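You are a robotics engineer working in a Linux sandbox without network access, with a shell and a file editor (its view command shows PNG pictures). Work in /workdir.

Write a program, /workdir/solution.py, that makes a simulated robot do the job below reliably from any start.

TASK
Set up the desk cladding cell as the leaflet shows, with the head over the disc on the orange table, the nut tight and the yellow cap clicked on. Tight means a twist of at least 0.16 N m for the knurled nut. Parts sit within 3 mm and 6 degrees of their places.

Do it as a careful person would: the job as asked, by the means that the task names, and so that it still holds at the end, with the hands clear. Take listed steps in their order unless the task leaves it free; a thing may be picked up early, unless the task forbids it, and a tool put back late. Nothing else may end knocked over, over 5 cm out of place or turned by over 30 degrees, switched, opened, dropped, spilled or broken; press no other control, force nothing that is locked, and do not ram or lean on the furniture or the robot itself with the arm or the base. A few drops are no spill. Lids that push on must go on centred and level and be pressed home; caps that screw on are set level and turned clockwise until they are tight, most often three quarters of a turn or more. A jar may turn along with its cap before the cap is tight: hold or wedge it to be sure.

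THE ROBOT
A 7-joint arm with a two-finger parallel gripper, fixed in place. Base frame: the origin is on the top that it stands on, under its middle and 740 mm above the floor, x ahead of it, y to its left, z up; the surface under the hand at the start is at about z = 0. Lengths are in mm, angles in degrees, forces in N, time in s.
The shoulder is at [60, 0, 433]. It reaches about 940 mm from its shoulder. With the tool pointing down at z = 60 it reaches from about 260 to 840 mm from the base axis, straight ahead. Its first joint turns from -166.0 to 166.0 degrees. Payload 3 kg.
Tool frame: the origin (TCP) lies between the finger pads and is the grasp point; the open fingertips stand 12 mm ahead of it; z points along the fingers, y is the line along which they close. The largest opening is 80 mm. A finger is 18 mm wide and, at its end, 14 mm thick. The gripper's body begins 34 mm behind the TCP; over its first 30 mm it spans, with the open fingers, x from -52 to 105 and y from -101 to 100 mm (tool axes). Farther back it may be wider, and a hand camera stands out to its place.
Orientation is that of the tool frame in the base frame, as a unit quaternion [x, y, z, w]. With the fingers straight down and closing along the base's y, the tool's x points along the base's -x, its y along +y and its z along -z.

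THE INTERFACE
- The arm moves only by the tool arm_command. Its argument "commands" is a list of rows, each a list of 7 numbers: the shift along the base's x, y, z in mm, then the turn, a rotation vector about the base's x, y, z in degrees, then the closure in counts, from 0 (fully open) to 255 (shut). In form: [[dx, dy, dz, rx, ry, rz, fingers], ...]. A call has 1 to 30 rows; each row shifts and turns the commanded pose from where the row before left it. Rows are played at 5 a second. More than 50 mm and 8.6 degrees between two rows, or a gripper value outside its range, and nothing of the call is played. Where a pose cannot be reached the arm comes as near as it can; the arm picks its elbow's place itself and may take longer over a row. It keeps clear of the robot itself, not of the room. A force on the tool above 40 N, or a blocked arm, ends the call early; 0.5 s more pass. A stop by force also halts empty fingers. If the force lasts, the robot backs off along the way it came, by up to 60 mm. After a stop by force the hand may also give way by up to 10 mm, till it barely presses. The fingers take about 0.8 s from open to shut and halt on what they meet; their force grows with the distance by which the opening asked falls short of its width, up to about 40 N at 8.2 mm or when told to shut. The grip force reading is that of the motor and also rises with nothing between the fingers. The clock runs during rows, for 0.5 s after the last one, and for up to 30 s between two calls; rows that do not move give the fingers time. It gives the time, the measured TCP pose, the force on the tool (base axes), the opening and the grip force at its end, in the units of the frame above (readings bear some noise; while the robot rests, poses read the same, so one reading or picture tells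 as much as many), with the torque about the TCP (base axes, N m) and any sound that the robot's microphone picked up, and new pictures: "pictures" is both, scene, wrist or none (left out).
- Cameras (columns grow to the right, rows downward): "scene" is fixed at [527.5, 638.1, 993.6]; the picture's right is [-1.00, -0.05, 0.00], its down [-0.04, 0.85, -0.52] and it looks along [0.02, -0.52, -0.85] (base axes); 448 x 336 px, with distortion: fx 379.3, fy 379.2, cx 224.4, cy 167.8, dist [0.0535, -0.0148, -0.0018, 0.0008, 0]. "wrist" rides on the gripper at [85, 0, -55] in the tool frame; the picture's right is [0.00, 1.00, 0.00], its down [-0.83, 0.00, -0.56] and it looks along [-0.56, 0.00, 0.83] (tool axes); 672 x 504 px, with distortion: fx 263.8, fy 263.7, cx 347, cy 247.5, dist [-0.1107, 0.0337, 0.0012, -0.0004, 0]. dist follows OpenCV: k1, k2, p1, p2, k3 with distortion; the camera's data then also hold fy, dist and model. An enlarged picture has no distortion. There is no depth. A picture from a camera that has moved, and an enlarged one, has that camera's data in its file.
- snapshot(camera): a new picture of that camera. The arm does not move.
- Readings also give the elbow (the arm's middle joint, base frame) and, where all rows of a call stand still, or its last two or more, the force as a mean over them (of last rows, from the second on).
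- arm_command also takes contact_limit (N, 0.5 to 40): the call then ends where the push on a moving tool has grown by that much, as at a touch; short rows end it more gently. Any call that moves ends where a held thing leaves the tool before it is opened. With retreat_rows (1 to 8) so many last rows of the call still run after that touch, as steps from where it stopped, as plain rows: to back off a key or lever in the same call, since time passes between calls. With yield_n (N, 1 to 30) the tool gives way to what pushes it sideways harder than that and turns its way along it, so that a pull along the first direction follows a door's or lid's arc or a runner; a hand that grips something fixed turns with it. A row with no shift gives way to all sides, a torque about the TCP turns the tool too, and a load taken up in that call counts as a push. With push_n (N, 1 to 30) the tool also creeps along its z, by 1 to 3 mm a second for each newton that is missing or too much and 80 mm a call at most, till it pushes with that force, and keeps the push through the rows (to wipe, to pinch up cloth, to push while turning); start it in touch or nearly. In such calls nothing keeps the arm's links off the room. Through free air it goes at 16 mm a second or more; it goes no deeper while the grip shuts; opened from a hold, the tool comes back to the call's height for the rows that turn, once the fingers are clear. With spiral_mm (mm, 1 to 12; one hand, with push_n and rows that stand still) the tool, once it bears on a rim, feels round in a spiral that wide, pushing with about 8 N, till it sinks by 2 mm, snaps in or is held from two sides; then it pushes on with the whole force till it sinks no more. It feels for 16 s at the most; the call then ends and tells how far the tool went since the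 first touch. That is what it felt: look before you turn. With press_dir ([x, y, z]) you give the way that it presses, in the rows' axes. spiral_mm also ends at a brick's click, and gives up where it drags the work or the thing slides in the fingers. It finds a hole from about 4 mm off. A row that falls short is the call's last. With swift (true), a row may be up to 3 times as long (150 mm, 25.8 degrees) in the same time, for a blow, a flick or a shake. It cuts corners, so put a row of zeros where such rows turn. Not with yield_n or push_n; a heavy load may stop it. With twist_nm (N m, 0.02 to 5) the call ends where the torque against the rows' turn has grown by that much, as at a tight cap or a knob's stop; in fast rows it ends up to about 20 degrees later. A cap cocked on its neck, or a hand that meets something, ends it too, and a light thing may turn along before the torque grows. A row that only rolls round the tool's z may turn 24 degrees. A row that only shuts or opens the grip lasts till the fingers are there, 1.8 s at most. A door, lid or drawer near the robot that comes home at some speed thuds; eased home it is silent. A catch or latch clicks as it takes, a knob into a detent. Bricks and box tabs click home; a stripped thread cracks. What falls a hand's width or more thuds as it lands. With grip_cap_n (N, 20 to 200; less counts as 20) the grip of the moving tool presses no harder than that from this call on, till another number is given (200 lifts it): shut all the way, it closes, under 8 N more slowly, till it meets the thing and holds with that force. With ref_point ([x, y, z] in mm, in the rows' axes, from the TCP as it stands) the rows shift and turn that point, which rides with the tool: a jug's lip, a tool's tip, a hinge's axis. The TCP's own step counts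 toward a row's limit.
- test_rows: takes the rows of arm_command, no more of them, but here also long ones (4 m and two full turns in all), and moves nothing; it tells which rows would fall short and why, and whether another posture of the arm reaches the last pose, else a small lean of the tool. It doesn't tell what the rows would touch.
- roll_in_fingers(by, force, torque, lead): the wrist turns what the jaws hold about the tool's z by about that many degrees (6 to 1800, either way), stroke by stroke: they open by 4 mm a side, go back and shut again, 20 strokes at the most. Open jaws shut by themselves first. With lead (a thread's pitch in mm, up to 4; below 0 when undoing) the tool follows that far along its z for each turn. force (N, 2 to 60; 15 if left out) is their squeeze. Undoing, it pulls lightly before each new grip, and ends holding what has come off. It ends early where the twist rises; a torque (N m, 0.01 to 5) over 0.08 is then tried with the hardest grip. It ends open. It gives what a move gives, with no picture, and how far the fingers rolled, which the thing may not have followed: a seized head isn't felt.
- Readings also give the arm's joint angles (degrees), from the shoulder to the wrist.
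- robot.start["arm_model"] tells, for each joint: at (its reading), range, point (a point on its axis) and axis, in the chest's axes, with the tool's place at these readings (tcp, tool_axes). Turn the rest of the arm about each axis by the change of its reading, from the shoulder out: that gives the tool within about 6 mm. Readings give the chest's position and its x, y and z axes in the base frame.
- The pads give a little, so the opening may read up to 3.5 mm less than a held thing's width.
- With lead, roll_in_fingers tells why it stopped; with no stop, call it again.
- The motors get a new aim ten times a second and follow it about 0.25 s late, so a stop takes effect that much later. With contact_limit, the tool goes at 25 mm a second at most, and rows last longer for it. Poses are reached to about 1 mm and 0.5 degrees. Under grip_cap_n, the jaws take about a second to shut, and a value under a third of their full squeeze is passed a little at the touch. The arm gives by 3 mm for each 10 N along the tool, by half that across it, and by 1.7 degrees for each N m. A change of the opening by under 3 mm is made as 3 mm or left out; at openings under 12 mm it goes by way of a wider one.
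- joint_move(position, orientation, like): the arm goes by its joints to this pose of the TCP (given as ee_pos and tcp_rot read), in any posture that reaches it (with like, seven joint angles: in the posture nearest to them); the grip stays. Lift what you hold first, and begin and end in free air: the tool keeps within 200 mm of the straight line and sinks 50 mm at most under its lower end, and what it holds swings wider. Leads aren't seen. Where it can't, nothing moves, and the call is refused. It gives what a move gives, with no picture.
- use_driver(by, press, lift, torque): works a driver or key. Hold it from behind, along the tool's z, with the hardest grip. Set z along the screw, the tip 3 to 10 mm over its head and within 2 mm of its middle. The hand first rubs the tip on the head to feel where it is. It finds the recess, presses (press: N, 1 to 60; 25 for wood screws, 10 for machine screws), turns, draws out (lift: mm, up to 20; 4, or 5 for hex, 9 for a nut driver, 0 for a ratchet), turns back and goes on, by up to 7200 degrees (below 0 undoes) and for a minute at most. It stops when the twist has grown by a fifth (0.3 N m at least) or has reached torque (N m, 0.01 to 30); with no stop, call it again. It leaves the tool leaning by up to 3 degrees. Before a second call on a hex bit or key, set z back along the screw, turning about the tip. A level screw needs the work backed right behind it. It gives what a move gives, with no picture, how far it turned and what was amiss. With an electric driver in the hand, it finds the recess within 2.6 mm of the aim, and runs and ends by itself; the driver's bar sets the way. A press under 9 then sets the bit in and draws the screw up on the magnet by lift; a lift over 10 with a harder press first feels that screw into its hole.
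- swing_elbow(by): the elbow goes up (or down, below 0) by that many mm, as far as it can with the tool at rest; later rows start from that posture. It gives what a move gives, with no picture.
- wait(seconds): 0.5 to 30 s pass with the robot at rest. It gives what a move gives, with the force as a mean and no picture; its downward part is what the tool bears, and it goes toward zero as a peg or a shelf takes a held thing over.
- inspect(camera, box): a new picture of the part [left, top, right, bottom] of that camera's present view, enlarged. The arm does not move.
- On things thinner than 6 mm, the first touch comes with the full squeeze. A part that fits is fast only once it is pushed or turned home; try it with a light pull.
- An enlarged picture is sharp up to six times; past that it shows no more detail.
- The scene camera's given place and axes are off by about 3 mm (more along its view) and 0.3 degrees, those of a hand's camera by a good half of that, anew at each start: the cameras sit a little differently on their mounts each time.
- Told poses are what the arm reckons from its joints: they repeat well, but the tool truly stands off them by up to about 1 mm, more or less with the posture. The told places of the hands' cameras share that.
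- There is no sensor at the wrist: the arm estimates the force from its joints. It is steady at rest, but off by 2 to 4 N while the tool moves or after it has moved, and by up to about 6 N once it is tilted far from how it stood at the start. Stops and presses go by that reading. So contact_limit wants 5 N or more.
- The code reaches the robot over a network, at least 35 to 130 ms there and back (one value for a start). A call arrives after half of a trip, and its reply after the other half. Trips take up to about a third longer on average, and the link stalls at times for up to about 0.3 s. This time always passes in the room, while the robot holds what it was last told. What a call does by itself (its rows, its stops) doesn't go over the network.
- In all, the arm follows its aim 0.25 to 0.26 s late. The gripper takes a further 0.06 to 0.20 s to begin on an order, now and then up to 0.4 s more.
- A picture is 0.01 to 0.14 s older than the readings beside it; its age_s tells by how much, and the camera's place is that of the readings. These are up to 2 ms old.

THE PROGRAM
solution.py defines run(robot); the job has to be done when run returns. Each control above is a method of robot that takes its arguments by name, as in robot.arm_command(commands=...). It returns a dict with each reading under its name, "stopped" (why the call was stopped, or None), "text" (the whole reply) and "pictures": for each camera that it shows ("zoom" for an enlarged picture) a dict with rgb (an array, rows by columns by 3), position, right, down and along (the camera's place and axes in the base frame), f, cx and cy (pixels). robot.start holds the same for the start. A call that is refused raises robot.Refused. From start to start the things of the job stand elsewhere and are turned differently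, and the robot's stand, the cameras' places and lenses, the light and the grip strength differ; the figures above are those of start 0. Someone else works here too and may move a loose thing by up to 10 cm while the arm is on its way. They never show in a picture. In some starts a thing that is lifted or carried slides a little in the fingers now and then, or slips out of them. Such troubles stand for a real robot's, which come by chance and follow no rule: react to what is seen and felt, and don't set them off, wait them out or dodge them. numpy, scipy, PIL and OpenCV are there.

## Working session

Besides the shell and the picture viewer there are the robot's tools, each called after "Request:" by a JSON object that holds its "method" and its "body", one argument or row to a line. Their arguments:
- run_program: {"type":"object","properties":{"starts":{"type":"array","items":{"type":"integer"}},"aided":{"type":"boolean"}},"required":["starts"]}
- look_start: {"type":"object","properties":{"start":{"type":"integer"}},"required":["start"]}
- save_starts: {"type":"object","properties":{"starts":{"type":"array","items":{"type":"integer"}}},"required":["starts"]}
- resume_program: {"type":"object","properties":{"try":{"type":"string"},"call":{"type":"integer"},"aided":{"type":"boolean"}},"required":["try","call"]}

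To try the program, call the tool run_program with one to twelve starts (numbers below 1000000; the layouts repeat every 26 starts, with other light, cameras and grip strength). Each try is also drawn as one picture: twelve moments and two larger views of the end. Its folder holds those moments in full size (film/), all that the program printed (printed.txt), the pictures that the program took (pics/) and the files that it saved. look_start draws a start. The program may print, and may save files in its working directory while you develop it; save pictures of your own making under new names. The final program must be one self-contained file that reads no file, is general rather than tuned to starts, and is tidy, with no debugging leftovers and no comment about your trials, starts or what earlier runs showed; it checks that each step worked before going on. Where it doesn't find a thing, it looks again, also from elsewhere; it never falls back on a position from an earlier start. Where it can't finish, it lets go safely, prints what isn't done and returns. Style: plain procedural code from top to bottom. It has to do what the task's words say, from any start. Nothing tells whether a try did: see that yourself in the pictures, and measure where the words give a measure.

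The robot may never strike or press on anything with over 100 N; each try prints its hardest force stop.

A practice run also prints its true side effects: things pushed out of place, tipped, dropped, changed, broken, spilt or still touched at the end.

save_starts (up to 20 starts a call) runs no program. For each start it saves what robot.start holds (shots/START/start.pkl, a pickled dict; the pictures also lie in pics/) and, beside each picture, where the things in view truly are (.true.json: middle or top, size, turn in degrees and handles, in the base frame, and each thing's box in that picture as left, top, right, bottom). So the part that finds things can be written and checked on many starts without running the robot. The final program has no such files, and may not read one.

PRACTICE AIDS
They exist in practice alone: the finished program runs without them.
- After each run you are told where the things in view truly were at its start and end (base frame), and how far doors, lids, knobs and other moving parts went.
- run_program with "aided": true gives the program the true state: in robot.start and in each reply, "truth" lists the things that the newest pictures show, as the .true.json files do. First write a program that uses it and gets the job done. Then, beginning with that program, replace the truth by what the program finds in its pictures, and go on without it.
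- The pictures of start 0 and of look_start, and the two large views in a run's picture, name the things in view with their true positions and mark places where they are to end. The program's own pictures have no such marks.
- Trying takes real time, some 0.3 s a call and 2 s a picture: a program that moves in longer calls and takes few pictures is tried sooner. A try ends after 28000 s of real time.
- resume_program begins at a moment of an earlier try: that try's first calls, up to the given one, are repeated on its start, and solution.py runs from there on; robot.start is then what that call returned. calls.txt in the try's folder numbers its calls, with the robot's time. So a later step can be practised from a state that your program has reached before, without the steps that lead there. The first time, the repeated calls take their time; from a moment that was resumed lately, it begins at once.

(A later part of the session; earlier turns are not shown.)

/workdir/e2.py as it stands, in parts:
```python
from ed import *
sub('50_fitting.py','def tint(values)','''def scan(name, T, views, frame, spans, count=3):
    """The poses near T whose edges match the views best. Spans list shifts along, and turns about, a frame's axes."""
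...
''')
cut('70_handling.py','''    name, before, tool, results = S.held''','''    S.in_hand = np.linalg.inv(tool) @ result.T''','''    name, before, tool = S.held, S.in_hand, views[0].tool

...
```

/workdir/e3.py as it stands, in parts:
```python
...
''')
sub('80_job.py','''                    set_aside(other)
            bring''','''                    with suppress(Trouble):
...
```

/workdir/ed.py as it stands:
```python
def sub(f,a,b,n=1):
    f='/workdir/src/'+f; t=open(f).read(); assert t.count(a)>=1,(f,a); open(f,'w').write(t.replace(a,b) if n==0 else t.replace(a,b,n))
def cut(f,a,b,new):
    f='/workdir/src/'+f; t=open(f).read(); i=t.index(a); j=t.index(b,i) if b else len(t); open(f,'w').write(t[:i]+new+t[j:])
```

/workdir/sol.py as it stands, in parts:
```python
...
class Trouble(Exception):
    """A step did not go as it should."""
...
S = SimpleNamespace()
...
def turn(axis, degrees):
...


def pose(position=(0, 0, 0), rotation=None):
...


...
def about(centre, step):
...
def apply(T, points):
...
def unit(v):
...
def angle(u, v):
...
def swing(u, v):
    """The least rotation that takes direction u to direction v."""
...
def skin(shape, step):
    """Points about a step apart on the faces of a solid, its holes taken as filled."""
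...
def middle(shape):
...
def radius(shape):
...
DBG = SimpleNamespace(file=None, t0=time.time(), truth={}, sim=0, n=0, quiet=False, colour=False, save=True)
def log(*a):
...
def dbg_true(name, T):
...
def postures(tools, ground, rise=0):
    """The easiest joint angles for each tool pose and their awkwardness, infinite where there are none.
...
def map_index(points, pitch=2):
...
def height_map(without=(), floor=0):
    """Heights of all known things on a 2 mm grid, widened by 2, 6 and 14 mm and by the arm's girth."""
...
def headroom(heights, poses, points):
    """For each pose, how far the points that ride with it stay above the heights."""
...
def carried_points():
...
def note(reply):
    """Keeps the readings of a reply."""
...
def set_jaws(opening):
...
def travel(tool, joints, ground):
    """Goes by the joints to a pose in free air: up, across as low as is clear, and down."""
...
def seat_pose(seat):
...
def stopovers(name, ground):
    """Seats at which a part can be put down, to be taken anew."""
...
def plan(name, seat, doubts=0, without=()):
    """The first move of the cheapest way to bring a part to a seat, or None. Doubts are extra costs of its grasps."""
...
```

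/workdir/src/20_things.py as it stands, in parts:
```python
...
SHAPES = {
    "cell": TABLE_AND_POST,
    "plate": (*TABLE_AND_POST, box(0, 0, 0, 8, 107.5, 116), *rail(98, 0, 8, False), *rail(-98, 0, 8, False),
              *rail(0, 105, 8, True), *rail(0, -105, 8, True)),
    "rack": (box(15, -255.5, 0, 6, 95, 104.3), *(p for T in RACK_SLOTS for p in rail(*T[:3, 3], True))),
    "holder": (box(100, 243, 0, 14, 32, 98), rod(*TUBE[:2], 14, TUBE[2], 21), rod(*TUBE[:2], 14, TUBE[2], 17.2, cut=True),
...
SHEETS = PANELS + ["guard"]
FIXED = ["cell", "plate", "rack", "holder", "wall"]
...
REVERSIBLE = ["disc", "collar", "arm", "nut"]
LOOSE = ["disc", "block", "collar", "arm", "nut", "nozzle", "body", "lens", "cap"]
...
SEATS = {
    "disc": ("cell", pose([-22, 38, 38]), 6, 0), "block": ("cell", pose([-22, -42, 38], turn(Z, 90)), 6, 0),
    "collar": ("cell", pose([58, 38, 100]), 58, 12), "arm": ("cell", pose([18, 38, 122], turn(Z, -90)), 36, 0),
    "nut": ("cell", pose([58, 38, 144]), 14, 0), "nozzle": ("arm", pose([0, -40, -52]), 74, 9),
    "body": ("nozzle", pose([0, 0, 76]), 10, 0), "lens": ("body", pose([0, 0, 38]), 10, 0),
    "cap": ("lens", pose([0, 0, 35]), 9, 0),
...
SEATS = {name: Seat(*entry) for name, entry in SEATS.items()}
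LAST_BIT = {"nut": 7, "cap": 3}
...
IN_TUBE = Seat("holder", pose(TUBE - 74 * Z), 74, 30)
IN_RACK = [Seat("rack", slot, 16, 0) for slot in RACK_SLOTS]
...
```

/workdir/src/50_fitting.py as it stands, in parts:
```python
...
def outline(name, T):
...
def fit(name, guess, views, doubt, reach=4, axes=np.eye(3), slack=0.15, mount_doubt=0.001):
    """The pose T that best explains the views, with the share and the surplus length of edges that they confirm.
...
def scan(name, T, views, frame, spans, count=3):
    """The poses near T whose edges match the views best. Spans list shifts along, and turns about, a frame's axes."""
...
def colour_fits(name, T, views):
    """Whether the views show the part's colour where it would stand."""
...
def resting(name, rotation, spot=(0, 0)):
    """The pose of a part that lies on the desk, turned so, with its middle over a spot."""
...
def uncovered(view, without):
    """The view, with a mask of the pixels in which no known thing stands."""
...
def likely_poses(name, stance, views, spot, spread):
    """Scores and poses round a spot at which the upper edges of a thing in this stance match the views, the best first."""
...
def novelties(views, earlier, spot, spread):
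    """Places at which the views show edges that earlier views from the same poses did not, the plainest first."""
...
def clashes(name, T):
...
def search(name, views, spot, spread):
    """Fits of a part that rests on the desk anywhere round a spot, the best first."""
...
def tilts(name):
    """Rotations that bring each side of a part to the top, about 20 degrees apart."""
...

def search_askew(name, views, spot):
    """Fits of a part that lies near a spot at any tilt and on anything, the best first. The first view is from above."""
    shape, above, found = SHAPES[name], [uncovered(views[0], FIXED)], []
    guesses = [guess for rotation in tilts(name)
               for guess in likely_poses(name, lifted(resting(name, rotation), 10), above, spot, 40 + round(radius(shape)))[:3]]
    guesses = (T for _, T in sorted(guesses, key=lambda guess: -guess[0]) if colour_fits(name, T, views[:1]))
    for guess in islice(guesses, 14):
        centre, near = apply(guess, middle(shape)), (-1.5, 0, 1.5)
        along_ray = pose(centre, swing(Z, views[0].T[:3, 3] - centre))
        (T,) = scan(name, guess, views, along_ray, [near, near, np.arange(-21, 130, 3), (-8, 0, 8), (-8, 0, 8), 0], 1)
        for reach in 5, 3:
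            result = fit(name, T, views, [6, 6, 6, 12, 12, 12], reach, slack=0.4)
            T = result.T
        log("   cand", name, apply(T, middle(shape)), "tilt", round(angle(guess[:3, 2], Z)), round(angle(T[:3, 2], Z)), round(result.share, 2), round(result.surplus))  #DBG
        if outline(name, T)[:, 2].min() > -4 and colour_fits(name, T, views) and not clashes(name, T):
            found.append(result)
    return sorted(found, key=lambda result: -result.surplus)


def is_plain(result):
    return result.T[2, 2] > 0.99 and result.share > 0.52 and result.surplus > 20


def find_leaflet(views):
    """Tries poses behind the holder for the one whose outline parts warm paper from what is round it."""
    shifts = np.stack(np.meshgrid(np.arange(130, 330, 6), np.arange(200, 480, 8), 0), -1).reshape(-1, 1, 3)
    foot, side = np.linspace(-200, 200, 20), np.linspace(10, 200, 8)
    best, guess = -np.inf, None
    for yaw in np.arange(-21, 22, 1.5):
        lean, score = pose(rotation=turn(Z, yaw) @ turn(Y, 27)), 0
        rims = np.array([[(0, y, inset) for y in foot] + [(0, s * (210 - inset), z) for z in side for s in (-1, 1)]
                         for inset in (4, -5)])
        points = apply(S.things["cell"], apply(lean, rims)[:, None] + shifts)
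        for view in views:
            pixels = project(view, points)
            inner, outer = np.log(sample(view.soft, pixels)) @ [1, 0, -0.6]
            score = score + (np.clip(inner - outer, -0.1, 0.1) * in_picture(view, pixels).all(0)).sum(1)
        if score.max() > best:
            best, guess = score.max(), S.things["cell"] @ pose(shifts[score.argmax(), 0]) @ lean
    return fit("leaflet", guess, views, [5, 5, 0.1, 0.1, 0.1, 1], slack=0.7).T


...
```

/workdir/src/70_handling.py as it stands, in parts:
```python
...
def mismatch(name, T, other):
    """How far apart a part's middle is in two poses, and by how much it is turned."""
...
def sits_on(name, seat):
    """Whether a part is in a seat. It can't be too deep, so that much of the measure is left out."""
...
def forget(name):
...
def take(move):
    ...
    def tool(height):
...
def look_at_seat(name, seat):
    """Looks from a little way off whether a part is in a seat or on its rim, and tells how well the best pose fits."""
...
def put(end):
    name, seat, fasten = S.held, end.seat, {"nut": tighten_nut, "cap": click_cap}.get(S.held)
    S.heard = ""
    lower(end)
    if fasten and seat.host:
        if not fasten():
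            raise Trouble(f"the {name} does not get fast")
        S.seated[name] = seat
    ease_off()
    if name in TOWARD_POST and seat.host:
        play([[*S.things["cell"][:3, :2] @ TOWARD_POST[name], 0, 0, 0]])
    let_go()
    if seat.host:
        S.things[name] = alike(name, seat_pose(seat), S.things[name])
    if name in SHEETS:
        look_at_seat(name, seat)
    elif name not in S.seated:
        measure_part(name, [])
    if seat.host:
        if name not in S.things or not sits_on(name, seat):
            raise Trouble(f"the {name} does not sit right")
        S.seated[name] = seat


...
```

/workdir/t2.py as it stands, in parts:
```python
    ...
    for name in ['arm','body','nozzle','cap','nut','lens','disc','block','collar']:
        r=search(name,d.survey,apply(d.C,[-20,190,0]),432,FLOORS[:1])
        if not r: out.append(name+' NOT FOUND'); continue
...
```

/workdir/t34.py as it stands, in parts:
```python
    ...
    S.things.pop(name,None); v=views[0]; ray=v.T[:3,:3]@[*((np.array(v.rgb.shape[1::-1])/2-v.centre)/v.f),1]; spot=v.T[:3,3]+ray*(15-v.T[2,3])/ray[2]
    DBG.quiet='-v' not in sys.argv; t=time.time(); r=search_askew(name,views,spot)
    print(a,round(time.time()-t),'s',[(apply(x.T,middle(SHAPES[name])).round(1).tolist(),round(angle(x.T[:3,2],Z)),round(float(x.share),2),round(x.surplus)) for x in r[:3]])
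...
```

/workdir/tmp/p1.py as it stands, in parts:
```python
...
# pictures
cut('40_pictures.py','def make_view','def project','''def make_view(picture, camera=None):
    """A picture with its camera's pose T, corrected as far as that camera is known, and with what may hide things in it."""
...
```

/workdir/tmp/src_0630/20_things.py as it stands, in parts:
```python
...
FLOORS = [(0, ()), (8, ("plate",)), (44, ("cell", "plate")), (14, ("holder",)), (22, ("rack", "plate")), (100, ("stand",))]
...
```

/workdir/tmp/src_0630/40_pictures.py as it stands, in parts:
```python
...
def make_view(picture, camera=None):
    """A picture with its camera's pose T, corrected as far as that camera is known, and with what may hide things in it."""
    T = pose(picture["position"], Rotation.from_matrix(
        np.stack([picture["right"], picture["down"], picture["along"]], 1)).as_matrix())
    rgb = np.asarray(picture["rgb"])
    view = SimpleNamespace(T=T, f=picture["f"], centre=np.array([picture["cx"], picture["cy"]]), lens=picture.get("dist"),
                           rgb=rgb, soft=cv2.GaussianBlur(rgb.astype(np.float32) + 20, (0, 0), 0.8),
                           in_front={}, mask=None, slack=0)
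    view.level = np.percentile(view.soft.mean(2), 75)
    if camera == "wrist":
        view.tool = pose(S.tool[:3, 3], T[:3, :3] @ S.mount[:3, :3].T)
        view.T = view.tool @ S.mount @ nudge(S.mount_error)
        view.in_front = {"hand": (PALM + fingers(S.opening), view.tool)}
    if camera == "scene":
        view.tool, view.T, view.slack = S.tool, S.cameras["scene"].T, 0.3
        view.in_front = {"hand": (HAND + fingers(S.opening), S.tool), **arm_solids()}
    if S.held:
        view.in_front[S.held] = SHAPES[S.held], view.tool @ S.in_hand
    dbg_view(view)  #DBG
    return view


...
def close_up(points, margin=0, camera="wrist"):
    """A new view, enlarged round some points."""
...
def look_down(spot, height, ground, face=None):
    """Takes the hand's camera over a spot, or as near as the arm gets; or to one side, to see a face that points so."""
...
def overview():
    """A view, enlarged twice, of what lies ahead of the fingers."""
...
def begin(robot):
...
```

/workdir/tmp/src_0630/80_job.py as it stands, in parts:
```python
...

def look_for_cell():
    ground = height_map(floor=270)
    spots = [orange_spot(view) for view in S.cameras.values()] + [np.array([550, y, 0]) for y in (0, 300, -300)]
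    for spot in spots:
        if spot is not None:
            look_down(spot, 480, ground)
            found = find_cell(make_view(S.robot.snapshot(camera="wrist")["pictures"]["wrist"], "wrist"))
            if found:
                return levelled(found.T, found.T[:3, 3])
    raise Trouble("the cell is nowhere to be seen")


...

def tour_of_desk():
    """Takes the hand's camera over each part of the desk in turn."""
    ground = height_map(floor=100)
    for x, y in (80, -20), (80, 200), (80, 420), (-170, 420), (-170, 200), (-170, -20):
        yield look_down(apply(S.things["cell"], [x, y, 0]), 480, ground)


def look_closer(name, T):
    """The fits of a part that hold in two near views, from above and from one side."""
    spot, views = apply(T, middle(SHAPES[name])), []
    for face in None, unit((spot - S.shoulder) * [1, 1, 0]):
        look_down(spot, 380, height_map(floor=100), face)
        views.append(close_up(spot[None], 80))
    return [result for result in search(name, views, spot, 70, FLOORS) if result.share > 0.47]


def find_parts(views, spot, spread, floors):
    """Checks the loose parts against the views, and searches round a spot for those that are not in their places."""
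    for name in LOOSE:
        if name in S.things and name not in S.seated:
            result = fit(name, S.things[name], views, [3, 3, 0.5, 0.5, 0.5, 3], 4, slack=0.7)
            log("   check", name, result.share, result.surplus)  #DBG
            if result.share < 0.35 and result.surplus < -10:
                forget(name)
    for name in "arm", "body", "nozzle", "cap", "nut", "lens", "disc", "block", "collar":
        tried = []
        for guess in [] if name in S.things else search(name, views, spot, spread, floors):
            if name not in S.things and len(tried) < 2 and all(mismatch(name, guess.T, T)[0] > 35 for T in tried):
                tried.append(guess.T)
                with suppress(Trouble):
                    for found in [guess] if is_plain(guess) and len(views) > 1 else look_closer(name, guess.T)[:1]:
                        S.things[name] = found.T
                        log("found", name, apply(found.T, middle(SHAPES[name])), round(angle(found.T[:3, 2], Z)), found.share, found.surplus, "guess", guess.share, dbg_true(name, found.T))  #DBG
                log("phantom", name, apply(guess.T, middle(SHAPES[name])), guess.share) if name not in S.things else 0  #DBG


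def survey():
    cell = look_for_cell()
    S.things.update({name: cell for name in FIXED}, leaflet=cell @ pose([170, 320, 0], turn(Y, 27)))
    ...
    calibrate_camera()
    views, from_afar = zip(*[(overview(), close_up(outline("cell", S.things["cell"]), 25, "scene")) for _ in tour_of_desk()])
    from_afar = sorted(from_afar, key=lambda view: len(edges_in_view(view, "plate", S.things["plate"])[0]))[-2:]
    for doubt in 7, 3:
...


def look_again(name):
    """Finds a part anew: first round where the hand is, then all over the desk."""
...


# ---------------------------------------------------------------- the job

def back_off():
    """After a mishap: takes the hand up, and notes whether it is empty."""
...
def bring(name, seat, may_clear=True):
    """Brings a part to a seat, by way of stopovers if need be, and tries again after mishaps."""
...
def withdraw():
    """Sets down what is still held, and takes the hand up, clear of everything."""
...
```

```bash
cd /workdir && sed -i 's/,432,FLOORS\[:1\])/,432)/' t2.py && python3 - <<'EOF'
from ed import *
cut('50_fitting.py','def search_askew','def is_plain','''def search_askew(name, views, spot):
    """Fits of a part that lies near a spot at any tilt and on anything. The first view is from above."""
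    shape, ground, above = SHAPES[name], height_map(), [uncovered(views[0], [*FIXED, *S.seated])]
    stands = [pose(Z * (spot[2] - (rotation @ middle(shape))[2])) @ pose(resting(name, rotation)[:3, 3] * [1, 1, 0], rotation)
              for rotation in tilts(name)]
    guesses = [guess for stand in stands for guess in likely_poses(name, stand, above, spot, 40 + round(radius(shape)))[:3]]
    guesses = (T for _, T in sorted(guesses, key=lambda guess: -guess[0]) if colour_fits(name, T, views[:1]))
    for guess in islice(guesses, 14):
        centre, near = apply(guess, middle(shape)), (-1.5, 0, 1.5)
        heights = np.arange(-24, max(ground.roomy[map_index(centre)] + radius(shape) - spot[2], 6), 3)
        along_ray = pose(centre, swing(Z, views[0].T[:3, 3] - centre))
        (T,) = scan(name, guess, views, along_ray, [near, near, heights, (-8, 0, 8), (-8, 0, 8), 0], 1)
        for reach in 5, 3:
            result = fit(name, T, views, [6, 6, 6, 12, 12, 12], reach, slack=0.4)
            T = result.T
        if name in REVERSIBLE and T[2, 2] < 0:
            result.T = T @ about(middle(shape), [0, 0, 0, 0, 180, 0])
        log("   cand", name, apply(T, middle(shape)), "tilt", round(angle(guess[:3, 2], Z)), round(angle(T[:3, 2], Z)), round(result.share, 2), round(result.surplus), headroom(ground.wide, T[None], skin(shape, 4))[0])  #DBG
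        borne = outline(name, T)[:, 2].min() > -4 and headroom(ground.wide, T[None], skin(shape, 4))[0] < 4
        if borne and colour_fits(name, T, views) and not clashes(name, T):
            yield result


''')
cut('80_job.py','def tour_of_desk','def find_parts','''def tour_of_desk():
    """Takes the hand's camera over each part of the desk in turn."""
    ground = height_map(floor=100)
    for x, y in (80, -20), (80, 200), (80, 420), (-170, 420), (-170, 200), (-170, -20):
        look_down(apply(S.things["cell"], [x, y, 0]), 480, ground)
        yield overview()


def repeat_tour():
    """New views from the same poses as on the first tour."""
    set_jaws(80)
    for view in S.tour:
        travel(view.tool, view.joints, height_map(floor=100))
        yield overview()


def look_closer(name, spot):
    """Looks at a spot from above and from two sides, and notes the part if it is there."""
    outward, views = unit((spot - S.shoulder) * [1, 1, 0]), []
    with suppress(Trouble):
        for face in None, outward, np.cross(Z, outward):
            look_down(spot, max(380, spot[2] + 250), height_map(floor=100), face)
            views.append(close_up(spot[None], 80))
    found = search(name, views, spot, 70) if len(views) > 1 else []
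    if len(views) > 1 and not (found and is_plain(found[0])):
        found += search_askew(name, views, spot)
    found = [result for result in found if result.share > 0.47]
    log("closer", name, spot, "views", DBG.views, len(views), [(round(float(r.share), 2), round(r.surplus)) for r in found])  #DBG
    if found:
        S.things[name] = max(found, key=lambda result: result.surplus).T
        log("found", name, apply(S.things[name], middle(SHAPES[name])), dbg_true(name, S.things[name]))  #DBG


''')
cut('80_job.py','def find_parts','def survey','''def find_parts(views, spot, spread):
    """Checks the loose parts against the views, and searches the desk round a spot for those that are not in their places."""
    for name in LOOSE:
        if name in S.things and name not in S.seated:
            result = fit(name, S.things[name], views, [3, 3, 0.5, 0.5, 0.5, 3], 4, slack=0.7)
            log("   check", name, result.share, result.surplus)  #DBG
            if result.share < 0.35 and result.surplus < -10:
                forget(name)
    for name in "arm", "body", "nozzle", "cap", "nut", "lens", "disc", "block", "collar":
        tried = []
        for guess in [] if name in S.things else search(name, views, spot, spread):
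            if name not in S.things and len(tried) < 2 and all(mismatch(name, guess.T, T)[0] > 35 for T in tried):
                tried.append(guess.T)
                log("guess", name, apply(guess.T, middle(SHAPES[name])), guess.share, guess.surplus, dbg_true(name, guess.T))  #DBG
                if is_plain(guess) and len(views) > 1:
                    S.things[name] = guess.T
                else:
                    look_closer(name, apply(guess.T, middle(SHAPES[name])))


''')
sub('80_job.py','''    views, from_afar = zip(*[(overview(), close_up(outline("cell", S.things["cell"]), 25, "scene")) for _ in tour_of_desk()])''','''    S.tour, from_afar = zip(*[(view, close_up(outline("cell", S.things["cell"]), 25, "scene")) for view in tour_of_desk()])''')
sub('80_job.py','''find_leaflet(views)
    find_parts(views, apply(S.things["cell"], [-20, 190, 0]), 432, FLOORS[:1])''','''find_leaflet(S.tour)
    find_parts(S.tour, apply(S.things["cell"], DESK_MIDDLE), DESK_SPREAD)''')
cut('80_job.py','def look_again','# ---------------------------------------------------------------- the job','''def look_near_hand(name):
    """Looks for a part in and on those of its seats that are near the hand."""
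    spot = S.tool[:3, 3]
    for seat in [SEATS[name]] + (IN_RACK if name in SHEETS else [IN_TUBE] * (name == "nozzle")):
        near = seat.host in S.things and np.linalg.norm((seat_pose(seat)[:3, 3] - spot)[:2]) < 90
        if near and name not in S.things and not any(other is seat for other in S.seated.values()):
            look_at_seat(name, seat)
            if name in S.things and sits_on(name, seat) and name not in LAST_BIT:
                S.seated[name] = seat
            elif name in LOOSE:
                forget(name)
                look_closer(name, apply(seat_pose(seat), middle(SHAPES[name])))


def look_again(name):
    """Finds a part anew: at its seat, on the desk, wherever something has changed since the first tour, and farther out."""
    look_near_hand(name)
    if name in LOOSE and name not in S.things:
        views, centre = list(repeat_tour()), apply(S.things["cell"], DESK_MIDDLE)
        find_parts(views, centre, DESK_SPREAD)
        for spot in [] if name in S.things else novelties(views, S.tour, centre, DESK_SPREAD)[:4]:
            if name not in S.things:
                look_closer(name, spot)
    for spot in apply(S.things["cell"], list(product((-220, 0, 220), range(-440, 700, 220), [0]))):
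        if name in LOOSE and name not in S.things and abs(np.linalg.norm((spot - S.shoulder)[:2]) - 530) < 330:
            with suppress(Trouble):
                look_down(spot, 450, height_map(floor=100))
                find_parts([overview()], spot, 220)
    if name not in S.things:
        raise Trouble(f"the {name} is nowhere to be seen")


''')
sub('80_job.py','def look_for_cell','''DESK_MIDDLE, DESK_SPREAD = (-20, 190, 0), 432


def look_for_cell''')
sub('40_pictures.py','''        view.tool = pose(S.tool[:3, 3], T[:3, :3] @ S.mount[:3, :3].T)
''','''        view.tool, view.joints = pose(S.tool[:3, 3], T[:3, :3] @ S.mount[:3, :3].T), S.joints
''')
sub('70_handling.py','''        if name not in S.things or not sits_on(name, seat):
            raise''','''        if name not in S.things or not sits_on(name, seat):
            if name in LOOSE:
                forget(name)
            raise''')
EOF
cat > tmp/drops2.py <<'EOF'


def run(robot):
    begin(robot)
    rng = np.random.default_rng(int(abs(robot.start["ee_pos"][0] * 1000 + robot.start["ee_pos"][1] * 10)))
    survey()
    done = []
    for name in rng.permutation(LOOSE)[:6]:
        name = str(name)
        try:
            if name not in S.things: continue
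            move = plan(name, stopovers(name, height_map([name]))[0])
            if not move: continue
            take(move)
            zone = rng.integers(4)
            c = [(rng.uniform(-115, 115), rng.uniform(-120, 120)), (rng.uniform(-115, 115), rng.uniform(-120, 120)), (rng.uniform(60, 130), rng.uniform(140, 300)), (rng.uniform(-150, 100), rng.uniform(90, 250))][zone]
            spot = apply(S.things["cell"], [*c, 0]); ground = height_map()
            tools = np.array([pose([*spot[:2], rng.uniform(100, 230)], turn(Z, yaw) @ S.tool[:3, :3]) for yaw in range(0, 360, 30)])
            gap = headroom(ground.roomy, tools, carried_points())
            tools[:, 2, 3] += np.maximum(0, 25 - gap)
            joints, effort = postures(tools, ground); k = effort.argmin()
            travel(tools[k], joints[k], ground)
            set_jaws(S.opening + 14); note(robot.wait(seconds=2)); robot.snapshot(camera="scene"); note(robot.wait(seconds=0.5))
            log("FORCED DROP", name, S.tool[:3, 3], "cell", np.array(c), dbg_true(name, pose()))
            back_off()
            look_again(name)
            log("REFOUND", name, dbg_true(name, S.things[name]))
            bring(name, stopovers(name, height_map([name]))[0])
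            log("RECOVERED", name); done.append(name + " ok")
        except Trouble as trouble:
            log("FAILED", name, trouble); done.append(name + " FAILED " + str(trouble))
            back_off()
            if S.held: withdraw()
            if name not in S.things: break
    print(done)
EOF
python3 build.py && python3 -c "import sol" && python3 t34.py 023_start26:31,32:disc -v | tail -20; python3 build.py tmp/drops2.py
```

```text
Traceback (most recent call last):
  File "/workdir/t34.py", line 9, in <module>
    print(a,round(time.time()-t),'s',[(apply(x.T,middle(SHAPES[name])).round(1).tolist(),round(angle(x.T[:3,2],Z)),round(float(x.share),2),round(x.surplus)) for x in r[:3]])
                                                                                                                                                                      ~^^^^
TypeError: 'generator' object is not subscriptable
```

```bash
cd /workdir && python3 - <<'EOF'
from ed import *
sub('50_fitting.py','''    stands = [pose(Z * (spot[2] - (rotation @ middle(shape))[2])) @ pose(resting(name, rotation)[:3, 3] * [1, 1, 0], rotation)
              for rotation in tilts(name)]
''','''    stands = [pose(Z * spot[2] - rotation @ middle(shape), rotation) for rotation in tilts(name)]
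''')
EOF
sed -i 's/r=search_askew(name,views,spot)/r=sorted(search_askew(name,views,spot),key=lambda r:-r.surplus)/; s/(15-v.T/(20-v.T/' t34.py
python3 build.py && python3 t34.py 023_start26:31,32:disc -v | tail -20; python3 build.py tmp/drops2.py
```

```text
[0s 1r]    cand disc [525.55  93.39  18.74] tilt 75 86 0.43 -6 -52.84
[0s 1r]    cand disc [505.8  118.9   19.16] tilt 75 87 0.29 -50 -53.07
[0s 2r]    cand disc [540.77 130.1   26.73] tilt 15 16 0.29 -69 -13.67
[0s 2r]    cand disc [490.76 146.8   -0.26] tilt 75 73 0.35 -17 -68.23
[0s 2r]    cand disc [506.83 191.57  26.82] tilt 90 91 0.13 -104 -7.38
[0s 2r]    cand disc [601.79  96.31  26.62] tilt 90 80 0.13 -103 -10.04
[0s 2r]    cand disc [539.84 130.08  24.94] tilt 0 10 0.37 -32 -9.08
[0s 3r]    cand disc [578.89  90.34  11.87] tilt 60 44 0.22 -66 -21.17
[0s 3r]    cand disc [555.08  71.5   -3.75] tilt 60 57 0.45 0 -75.66
[0s 3r]    cand disc [522.1   83.52  21.98] tilt 60 63 0.41 -9 -50.89
[0s 3r]    cand disc [540.   129.41  25.64] tilt 30 31 0.35 -40 -20.34
[0s 3r]    cand disc [539.72 129.59  24.68] tilt 45 44 0.69 100 -7.25
[0s 4r]    cand disc [604.73  73.27  36.29] tilt 15 33 0.16 -54 -10.29
[0s 4r]    cand disc [518.34 181.78  30.02] tilt 30 26 0.2 -84 3.03
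023_start26:31,32:disc 4 s [([539.7, 129.6, 24.7], 44, 0.69, 100), ([539.8, 130.1, 24.9], 10, 0.37, -32), ([540.0, 129.4, 25.6], 31, 0.35, -40)]
```

Request:
{"method": "run_program", "body": {
  "starts": [0,2,3,5,7,9,11,12],
  "aided": true
}}

```text
start 0: the program ran to its end; ended at 1484 s after 648 calls; force stops 0; side effects: none; picture: runs/024_start0/film.png
truly, at the start (base frame, mm): workpiece disc middle [571.0, 160.0, 9.0], turned 64.0 degrees; small die block middle [788.0, 310.0, 12.0], turned 57.0 degrees; height collar middle [670.0, -109.0, 11.0], turned 56.0 degrees; head arm middle [667.0, 284.0, 11.0], turned 40.0 degrees; powder nozzle middle [588.0, -25.0, 43.0], turned -173.0 degrees; head body middle [483.0, 335.0, 24.0], turned 131.0 degrees; lens barrel middle [663.0, 83.0, 26.0], turned -135.0 degrees; green screen panel middle [277.0, -182.0, 69.0], turned -45.0 degrees; green screen panel middle [238.0, -222.0, 69.0], turned -45.0 degrees; green screen panel middle [317.0, -143.0, 69.0], turned -45.0 degrees; gold spatter guard middle [356.0, -103.0, 32.0], turned -45.0 degrees; knurled nut middle [580.0, 247.0, 8.0], turned -36.0 degrees; yellow dust cap middle [367.0, 295.0, 8.0], turned 176.0 degrees
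truly, at the end (base frame, mm): workpiece disc middle [571.0, 160.0, 9.0], turned 64.0 degrees; small die block middle [558.0, 459.0, 12.0], turned -180.0 degrees; height collar middle [670.0, -109.0, 11.0], turned 56.0 degrees; head arm middle [667.0, 284.0, 11.0], turned 40.0 degrees; powder nozzle middle [759.0, 180.0, 59.0], turned -25.0 degrees; head body middle [483.0, 335.0, 24.0], turned 131.0 degrees; lens barrel middle [663.0, 83.0, 26.0], turned -135.0 degrees; green screen panel middle [277.0, -182.0, 69.0], turned -45.0 degrees; green screen panel middle [238.0, -222.0, 69.0], turned -45.0 degrees; green screen panel middle [317.0, -143.0, 69.0], turned -45.0 degrees; gold spatter guard middle [356.0, -103.0, 32.0], turned -45.0 degrees; knurled nut middle [596.0, 227.0, 13.0], turned -154.0 degrees; yellow dust cap middle [367.0, 295.0, 8.0], turned 176.0 degrees; leaflet middle [919.0, 30.0, 133.0], turned -136.0 degrees
['block ok', 'nut FAILED the nut could not be put in its place']

start 2: the program ran to its end; ended at 634 s after 221 calls; force stops 0; side effects: none; picture: runs/024_start2/film.png
truly, at the start (base frame, mm): workpiece disc middle [402.0, -166.0, 9.0], turned -6.0 degrees; small die block middle [574.0, -287.0, 12.0], turned 97.0 degrees; height collar middle [693.0, -389.0, 11.0], turned -151.0 degrees; head arm middle [692.0, -130.0, 11.0], turned 156.0 degrees; powder nozzle middle [498.0, -250.0, 43.0], turned 4.0 degrees; head body middle [565.0, -487.0, 24.0], turned -104.0 degrees; lens barrel middle [437.0, -319.0, 22.0], turned -7.0 degrees; green screen panel middle [-33.0, -325.0, 69.0], turned -90.0 degrees; green screen panel middle [-89.0, -325.0, 69.0], turned -90.0 degrees; green screen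 panel middle [23.0, -325.0, 69.0], turned -90.0 degrees; gold spatter guard middle [79.0, -325.0, 32.0], turned -90.0 degrees; knurled nut middle [648.0, -251.0, 8.0], turned 144.0 degrees; yellow dust cap middle [550.0, -158.0, 8.0], turned 143.0 degrees
truly, at the end (base frame, mm): workpiece disc middle [402.0, -165.0, 9.0], turned -6.0 degrees; small die block middle [574.0, -287.0, 12.0], turned 97.0 degrees; height collar middle [593.0, -70.0, 11.0], turned 113.0 degrees; head arm middle [692.0, -130.0, 11.0], turned 156.0 degrees; powder nozzle middle [517.0, -280.0, 26.0], turned 41.0 degrees; head body middle [461.0, -258.0, 24.0], turned -41.0 degrees; lens barrel middle [437.0, -319.0, 22.0], turned -7.0 degrees; green screen panel middle [-33.0, -325.0, 69.0], turned -90.0 degrees; green screen panel middle [-89.0, -325.0, 69.0], turned -90.0 degrees; green screen panel middle [23.0, -325.0, 69.0], turned -90.0 degrees; gold spatter guard middle [79.0, -325.0, 32.0], turned -90.0 degrees; knurled nut middle [648.0, -251.0, 8.0], turned 144.0 degrees; yellow dust cap middle [550.0, -158.0, 8.0], turned 143.0 degrees; leaflet middle [548.0, -635.0, 133.0], turned -180.0 degrees
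['collar ok', 'body FAILED the body could not be put in its place']

start 3: the program ran to its end; ended at 749 s after 238 calls; force stops 0; side effects: none; picture: runs/024_start3/film.png
truly, at the start (base frame, mm): workpiece disc middle [555.0, -174.0, 9.0], turned -176.0 degrees; small die block middle [667.0, -84.0, 12.0], turned -57.0 degrees; height collar middle [731.0, -162.0, 11.0], turned -32.0 degrees; head arm middle [428.0, -120.0, 11.0], turned -93.0 degrees; powder nozzle middle [539.0, -283.0, 43.0], turned -115.0 degrees; head body middle [328.0, -430.0, 24.0], turned 70.0 degrees; lens barrel middle [867.0, -267.0, 22.0], turned -162.0 degrees; green screen panel middle [117.0, -275.0, 69.0], turned -90.0 degrees; green screen panel middle [61.0, -275.0, 69.0], turned -90.0 degrees; green screen panel middle [173.0, -275.0, 69.0], turned -90.0 degrees; gold spatter guard middle [229.0, -275.0, 32.0], turned -90.0 degrees; knurled nut middle [717.0, -251.0, 8.0], turned -90.0 degrees; yellow dust cap middle [653.0, -233.0, 8.0], turned 71.0 degrees
truly, at the end (base frame, mm): workpiece disc middle [555.0, -174.0, 9.0], turned -176.0 degrees; small die block middle [667.0, -84.0, 12.0], turned -57.0 degrees; height collar middle [731.0, -162.0, 11.0], turned -32.0 degrees; head arm middle [428.0, -120.0, 11.0], turned -93.0 degrees; powder nozzle middle [539.0, -283.0, 43.0], turned -115.0 degrees; head body middle [328.0, -430.0, 24.0], turned 70.0 degrees; lens barrel middle [867.0, -267.0, 22.0], turned -162.0 degrees; green screen panel middle [117.0, -275.0, 69.0], turned -90.0 degrees; green screen panel middle [61.0, -275.0, 69.0], turned -90.0 degrees; green screen panel middle [173.0, -275.0, 69.0], turned -90.0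 degrees; gold spatter guard middle [229.0, -275.0, 32.0], turned -90.0 degrees; knurled nut middle [717.0, -251.0, 8.0], turned -90.0 degrees; yellow dust cap middle [939.0, -402.0, 8.0], turned 141.0 degrees
['cap FAILED the cap could not be put in its place']

start 5: the program ran to its end; ended at 594 s after 305 calls; force stops 0; side effects: none; picture: runs/024_start5/film.png
truly, at the start (base frame, mm): workpiece disc middle [349.0, 721.0, 9.0], turned 84.0 degrees; small die block middle [251.0, 421.0, 12.0], turned 82.0 degrees; height collar middle [419.0, 654.0, 11.0], turned 0.0 degrees; head arm middle [284.0, 589.0, 11.0], turned 90.0 degrees; powder nozzle middle [303.0, 426.0, 28.0], turned 82.0 degrees; head body middle [86.0, 432.0, 24.0], turned 47.0 degrees; lens barrel middle [523.0, 287.0, 22.0], turned 135.0 degrees; green screen panel middle [325.0, -33.0, 69.0], turned 0.0 degrees; green screen panel middle [325.0, -89.0, 69.0], turned 0.0 degrees; green screen panel middle [325.0, 23.0, 69.0], turned 0.0 degrees; gold spatter guard middle [325.0, 79.0, 32.0], turned 0.0 degrees; knurled nut middle [159.0, 408.0, 8.0], turned -88.0 degrees; yellow dust cap middle [266.0, 528.0, 8.0], turned -77.0 degrees
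truly, at the end (base frame, mm): workpiece disc middle [349.0, 721.0, 9.0], turned 84.0 degrees; small die block middle [251.0, 421.0, 12.0], turned 82.0 degrees; height collar middle [419.0, 654.0, 11.0], turned 0.0 degrees; head arm middle [284.0, 589.0, 11.0], turned 90.0 degrees; powder nozzle middle [303.0, 426.0, 28.0], turned 82.0 degrees; head body middle [376.0, 177.0, 29.0], turned -90.0 degrees; lens barrel middle [523.0, 287.0, 22.0], turned 135.0 degrees; green screen panel middle [325.0, -33.0, 69.0], turned 0.0 degrees; green screen panel middle [325.0, -89.0, 69.0], turned 0.0 degrees; green screen panel middle [325.0, 23.0, 69.0], turned 0.0 degrees; gold spatter guard middle [325.0, 79.0, 32.0], turned 0.0 degrees; knurled nut middle [159.0, 408.0, 8.0], turned -88.0 degrees; yellow dust cap middle [266.0, 528.0, 8.0], turned -77.0 degrees
['body FAILED the body could not be put in its place']

start 7: the program ran to its end; ended at 621 s after 305 calls; force stops 0; side effects: none; picture: runs/024_start7/film.png
truly, at the start (base frame, mm): workpiece disc middle [395.0, 307.0, 9.0], turned -160.0 degrees; small die block middle [285.0, 51.0, 12.0], turned -67.0 degrees; height collar middle [271.0, 240.0, 11.0], turned 69.0 degrees; head arm middle [39.0, 431.0, 11.0], turned -105.0 degrees; powder nozzle middle [120.0, 273.0, 43.0], turned -131.0 degrees; head body middle [406.0, 138.0, 24.0], turned 43.0 degrees; lens barrel middle [370.0, 467.0, 22.0], turned 67.0 degrees; green screen panel middle [833.0, 325.0, 69.0], turned 90.0 degrees; green screen panel middle [889.0, 325.0, 69.0], turned 90.0 degrees; green screen panel middle [777.0, 325.0, 69.0], turned 90.0 degrees; gold spatter guard middle [721.0, 325.0, 32.0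], turned 90.0 degrees; knurled nut middle [195.0, 307.0, 8.0], turned -24.0 degrees; yellow dust cap middle [144.0, 438.0, 8.0], turned 173.0 degrees
truly, at the end (base frame, mm): height collar middle [271.0, 240.0, 11.0], turned 69.0 degrees; head arm middle [39.0, 431.0, 11.0], turned -105.0 degrees; powder nozzle middle [120.0, 273.0, 43.0], turned -131.0 degrees; green screen panel middle [833.0, 325.0, 69.0], turned 90.0 degrees; green screen panel middle [889.0, 325.0, 69.0], turned 90.0 degrees; green screen panel middle [777.0, 325.0, 69.0], turned 90.0 degrees; knurled nut middle [-10.0, 321.0, 8.0], turned -93.0 degrees; yellow dust cap middle [159.0, 431.0, 8.0], turned 160.0 degrees
['nut ok', 'cap ok', 'block FAILED the block is nowhere to be seen']

start 9: the program ran to its end; ended at 375 s after 188 calls; force stops 0; side effects: none; picture: runs/024_start9/film.png
truly, at the start (base frame, mm): workpiece disc middle [247.0, 453.0, 9.0], turned -1.0 degrees; small die block middle [71.0, 638.0, 12.0], turned 1.0 degrees; height collar middle [414.0, 254.0, 11.0], turned -125.0 degrees; head arm middle [300.0, 765.0, 11.0], turned 132.0 degrees; powder nozzle middle [146.0, 407.0, 43.0], turned -18.0 degrees; head body middle [426.0, 547.0, 24.0], turned 28.0 degrees; lens barrel middle [141.0, 642.0, 22.0], turned -53.0 degrees; green screen panel middle [275.0, 17.0, 69.0], turned 0.0 degrees; green screen panel middle [275.0, -39.0, 69.0], turned 0.0 degrees; green screen panel middle [275.0, 73.0, 69.0], turned 0.0 degrees; gold spatter guard middle [275.0, 129.0, 32.0], turned 0.0 degrees; knurled nut middle [196.0, 571.0, 8.0], turned -72.0 degrees; yellow dust cap middle [107.0, 401.0, 8.0], turned -48.0 degrees
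truly, at the end (base frame, mm): workpiece disc middle [247.0, 453.0, 9.0], turned -1.0 degrees; small die block middle [71.0, 638.0, 12.0], turned 1.0 degrees; height collar middle [414.0, 254.0, 11.0], turned -125.0 degrees; head arm middle [341.0, 368.0, 104.0], turned -41.0 degrees; powder nozzle middle [146.0, 407.0, 43.0], turned -18.0 degrees; head body middle [19.0, 500.0, 24.0], turned 17.0 degrees; lens barrel middle [116.0, 725.0, 22.0], turned -53.0 degrees; green screen panel middle [275.0, 17.0, 69.0], turned 0.0 degrees; green screen panel middle [275.0, -39.0, 69.0], turned 0.0 degrees; green screen panel middle [275.0, 73.0, 69.0], turned 0.0 degrees; gold spatter guard middle [275.0, 129.0, 32.0], turned 0.0 degrees; knurled nut middle [196.0, 571.0, 8.0], turned -72.0 degrees; yellow dust cap middle [107.0, 401.0, 8.0], turned -48.0 degrees; leaflet middle [581.0, 572.0, 133.0], turned -91.0 degrees
['body ok', 'arm FAILED the arm is nowhere to be seen']

start 11: the program ran to its end; ended at 752 s after 306 calls; force stops 0; side effects: none; picture: runs/024_start11/film.png
truly, at the start (base frame, mm): workpiece disc middle [750.0, 309.0, 9.0], turned -146.0 degrees; small die block middle [420.0, 329.0, 12.0], turned -114.0 degrees; height collar middle [553.0, -98.0, 11.0], turned 15.0 degrees; head arm middle [628.0, 151.0, 11.0], turned -28.0 degrees; powder nozzle middle [738.0, 51.0, 43.0], turned -19.0 degrees; head body middle [528.0, 92.0, 24.0], turned -33.0 degrees; lens barrel middle [778.0, 181.0, 22.0], turned -77.0 degrees; green screen panel middle [207.0, -253.0, 69.0], turned -45.0 degrees; green screen panel middle [167.0, -293.0, 69.0], turned -45.0 degrees; green screen panel middle [246.0, -213.0, 69.0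], turned -45.0 degrees; gold spatter guard middle [286.0, -174.0, 32.0], turned -45.0 degrees; knurled nut middle [548.0, 174.0, 8.0], turned 14.0 degrees; yellow dust cap middle [432.0, 251.0, 8.0], turned -21.0 degrees
truly, at the end (base frame, mm): workpiece disc middle [750.0, 309.0, 9.0], turned -146.0 degrees; small die block middle [420.0, 329.0, 12.0], turned -114.0 degrees; height collar middle [553.0, -98.0, 11.0], turned 15.0 degrees; head arm middle [629.0, 151.0, 11.0], turned -28.0 degrees; powder nozzle middle [738.0, 51.0, 43.0], turned -19.0 degrees; head body middle [92.0, -204.0, 22.0], turned -94.0 degrees; lens barrel middle [778.0, 181.0, 22.0], turned -77.0 degrees; green screen panel middle [207.0, -253.0, 69.0], turned -45.0 degrees; green screen panel middle [167.0, -293.0, 69.0], turned -45.0 degrees; green screen panel middle [246.0, -213.0, 69.0], turned -45.0 degrees; gold spatter guard middle [286.0, -174.0, 32.0], turned -45.0 degrees; knurled nut middle [548.0, 174.0, 8.0], turned 14.0 degrees; yellow dust cap middle [432.0, 251.0, 8.0], turned -21.0 degrees
['body FAILED the body could not be put in its place']

start 12: the program ran to its end; ended at 778 s after 365 calls; force stops 0; side effects: none; picture: runs/024_start12/film.png
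truly, at the start (base frame, mm): workpiece disc middle [402.0, 328.0, 9.0], turned 147.0 degrees; small die block middle [589.0, 442.0, 12.0], turned 34.0 degrees; height collar middle [611.0, 2.0, 11.0], turned 18.0 degrees; head arm middle [703.0, 297.0, 11.0], turned -44.0 degrees; powder nozzle middle [737.0, 154.0, 43.0], turned 131.0 degrees; head body middle [688.0, 497.0, 24.0], turned 110.0 degrees; lens barrel middle [564.0, 190.0, 22.0], turned -102.0 degrees; green screen panel middle [277.0, -112.0, 69.0], turned -45.0 degrees; green screen panel middle [238.0, -151.0, 69.0], turned -45.0 degrees; green screen panel middle [317.0, -72.0, 69.0], turned -45.0 degrees; gold spatter guard middle [356.0, -32.0, 32.0], turned -45.0 degrees; knurled nut middle [785.0, 369.0, 8.0], turned 98.0 degrees; yellow dust cap middle [560.0, 325.0, 8.0], turned -160.0 degrees
truly, at the end (base frame, mm): workpiece disc middle [402.0, 328.0, 9.0], turned 147.0 degrees; small die block middle [589.0, 442.0, 12.0], turned 34.0 degrees; height collar middle [502.0, 277.0, 16.0], turned -149.0 degrees; head arm middle [703.0, 297.0, 11.0], turned -44.0 degrees; powder nozzle middle [737.0, 154.0, 43.0], turned 131.0 degrees; head body middle [688.0, 497.0, 24.0], turned 110.0 degrees; lens barrel middle [458.0, 432.0, 22.0], turned 48.0 degrees; green screen panel middle [277.0, -112.0, 69.0], turned -45.0 degrees; green screen panel middle [238.0, -151.0, 69.0], turned -45.0 degrees; green screen panel middle [317.0, -72.0, 69.0], turned -45.0 degrees; gold spatter guard middle [356.0, -32.0, 32.0], turned -45.0 degrees; knurled nut middle [785.0, 369.0, 8.0], turned 98.0 degrees; yellow dust cap middle [560.0, 325.0, 8.0], turned -160.0 degrees; leaflet middle [940.0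, 147.0, 133.0], turned -131.0 degrees
['lens ok', 'collar FAILED the collar could not be put in its place']
```

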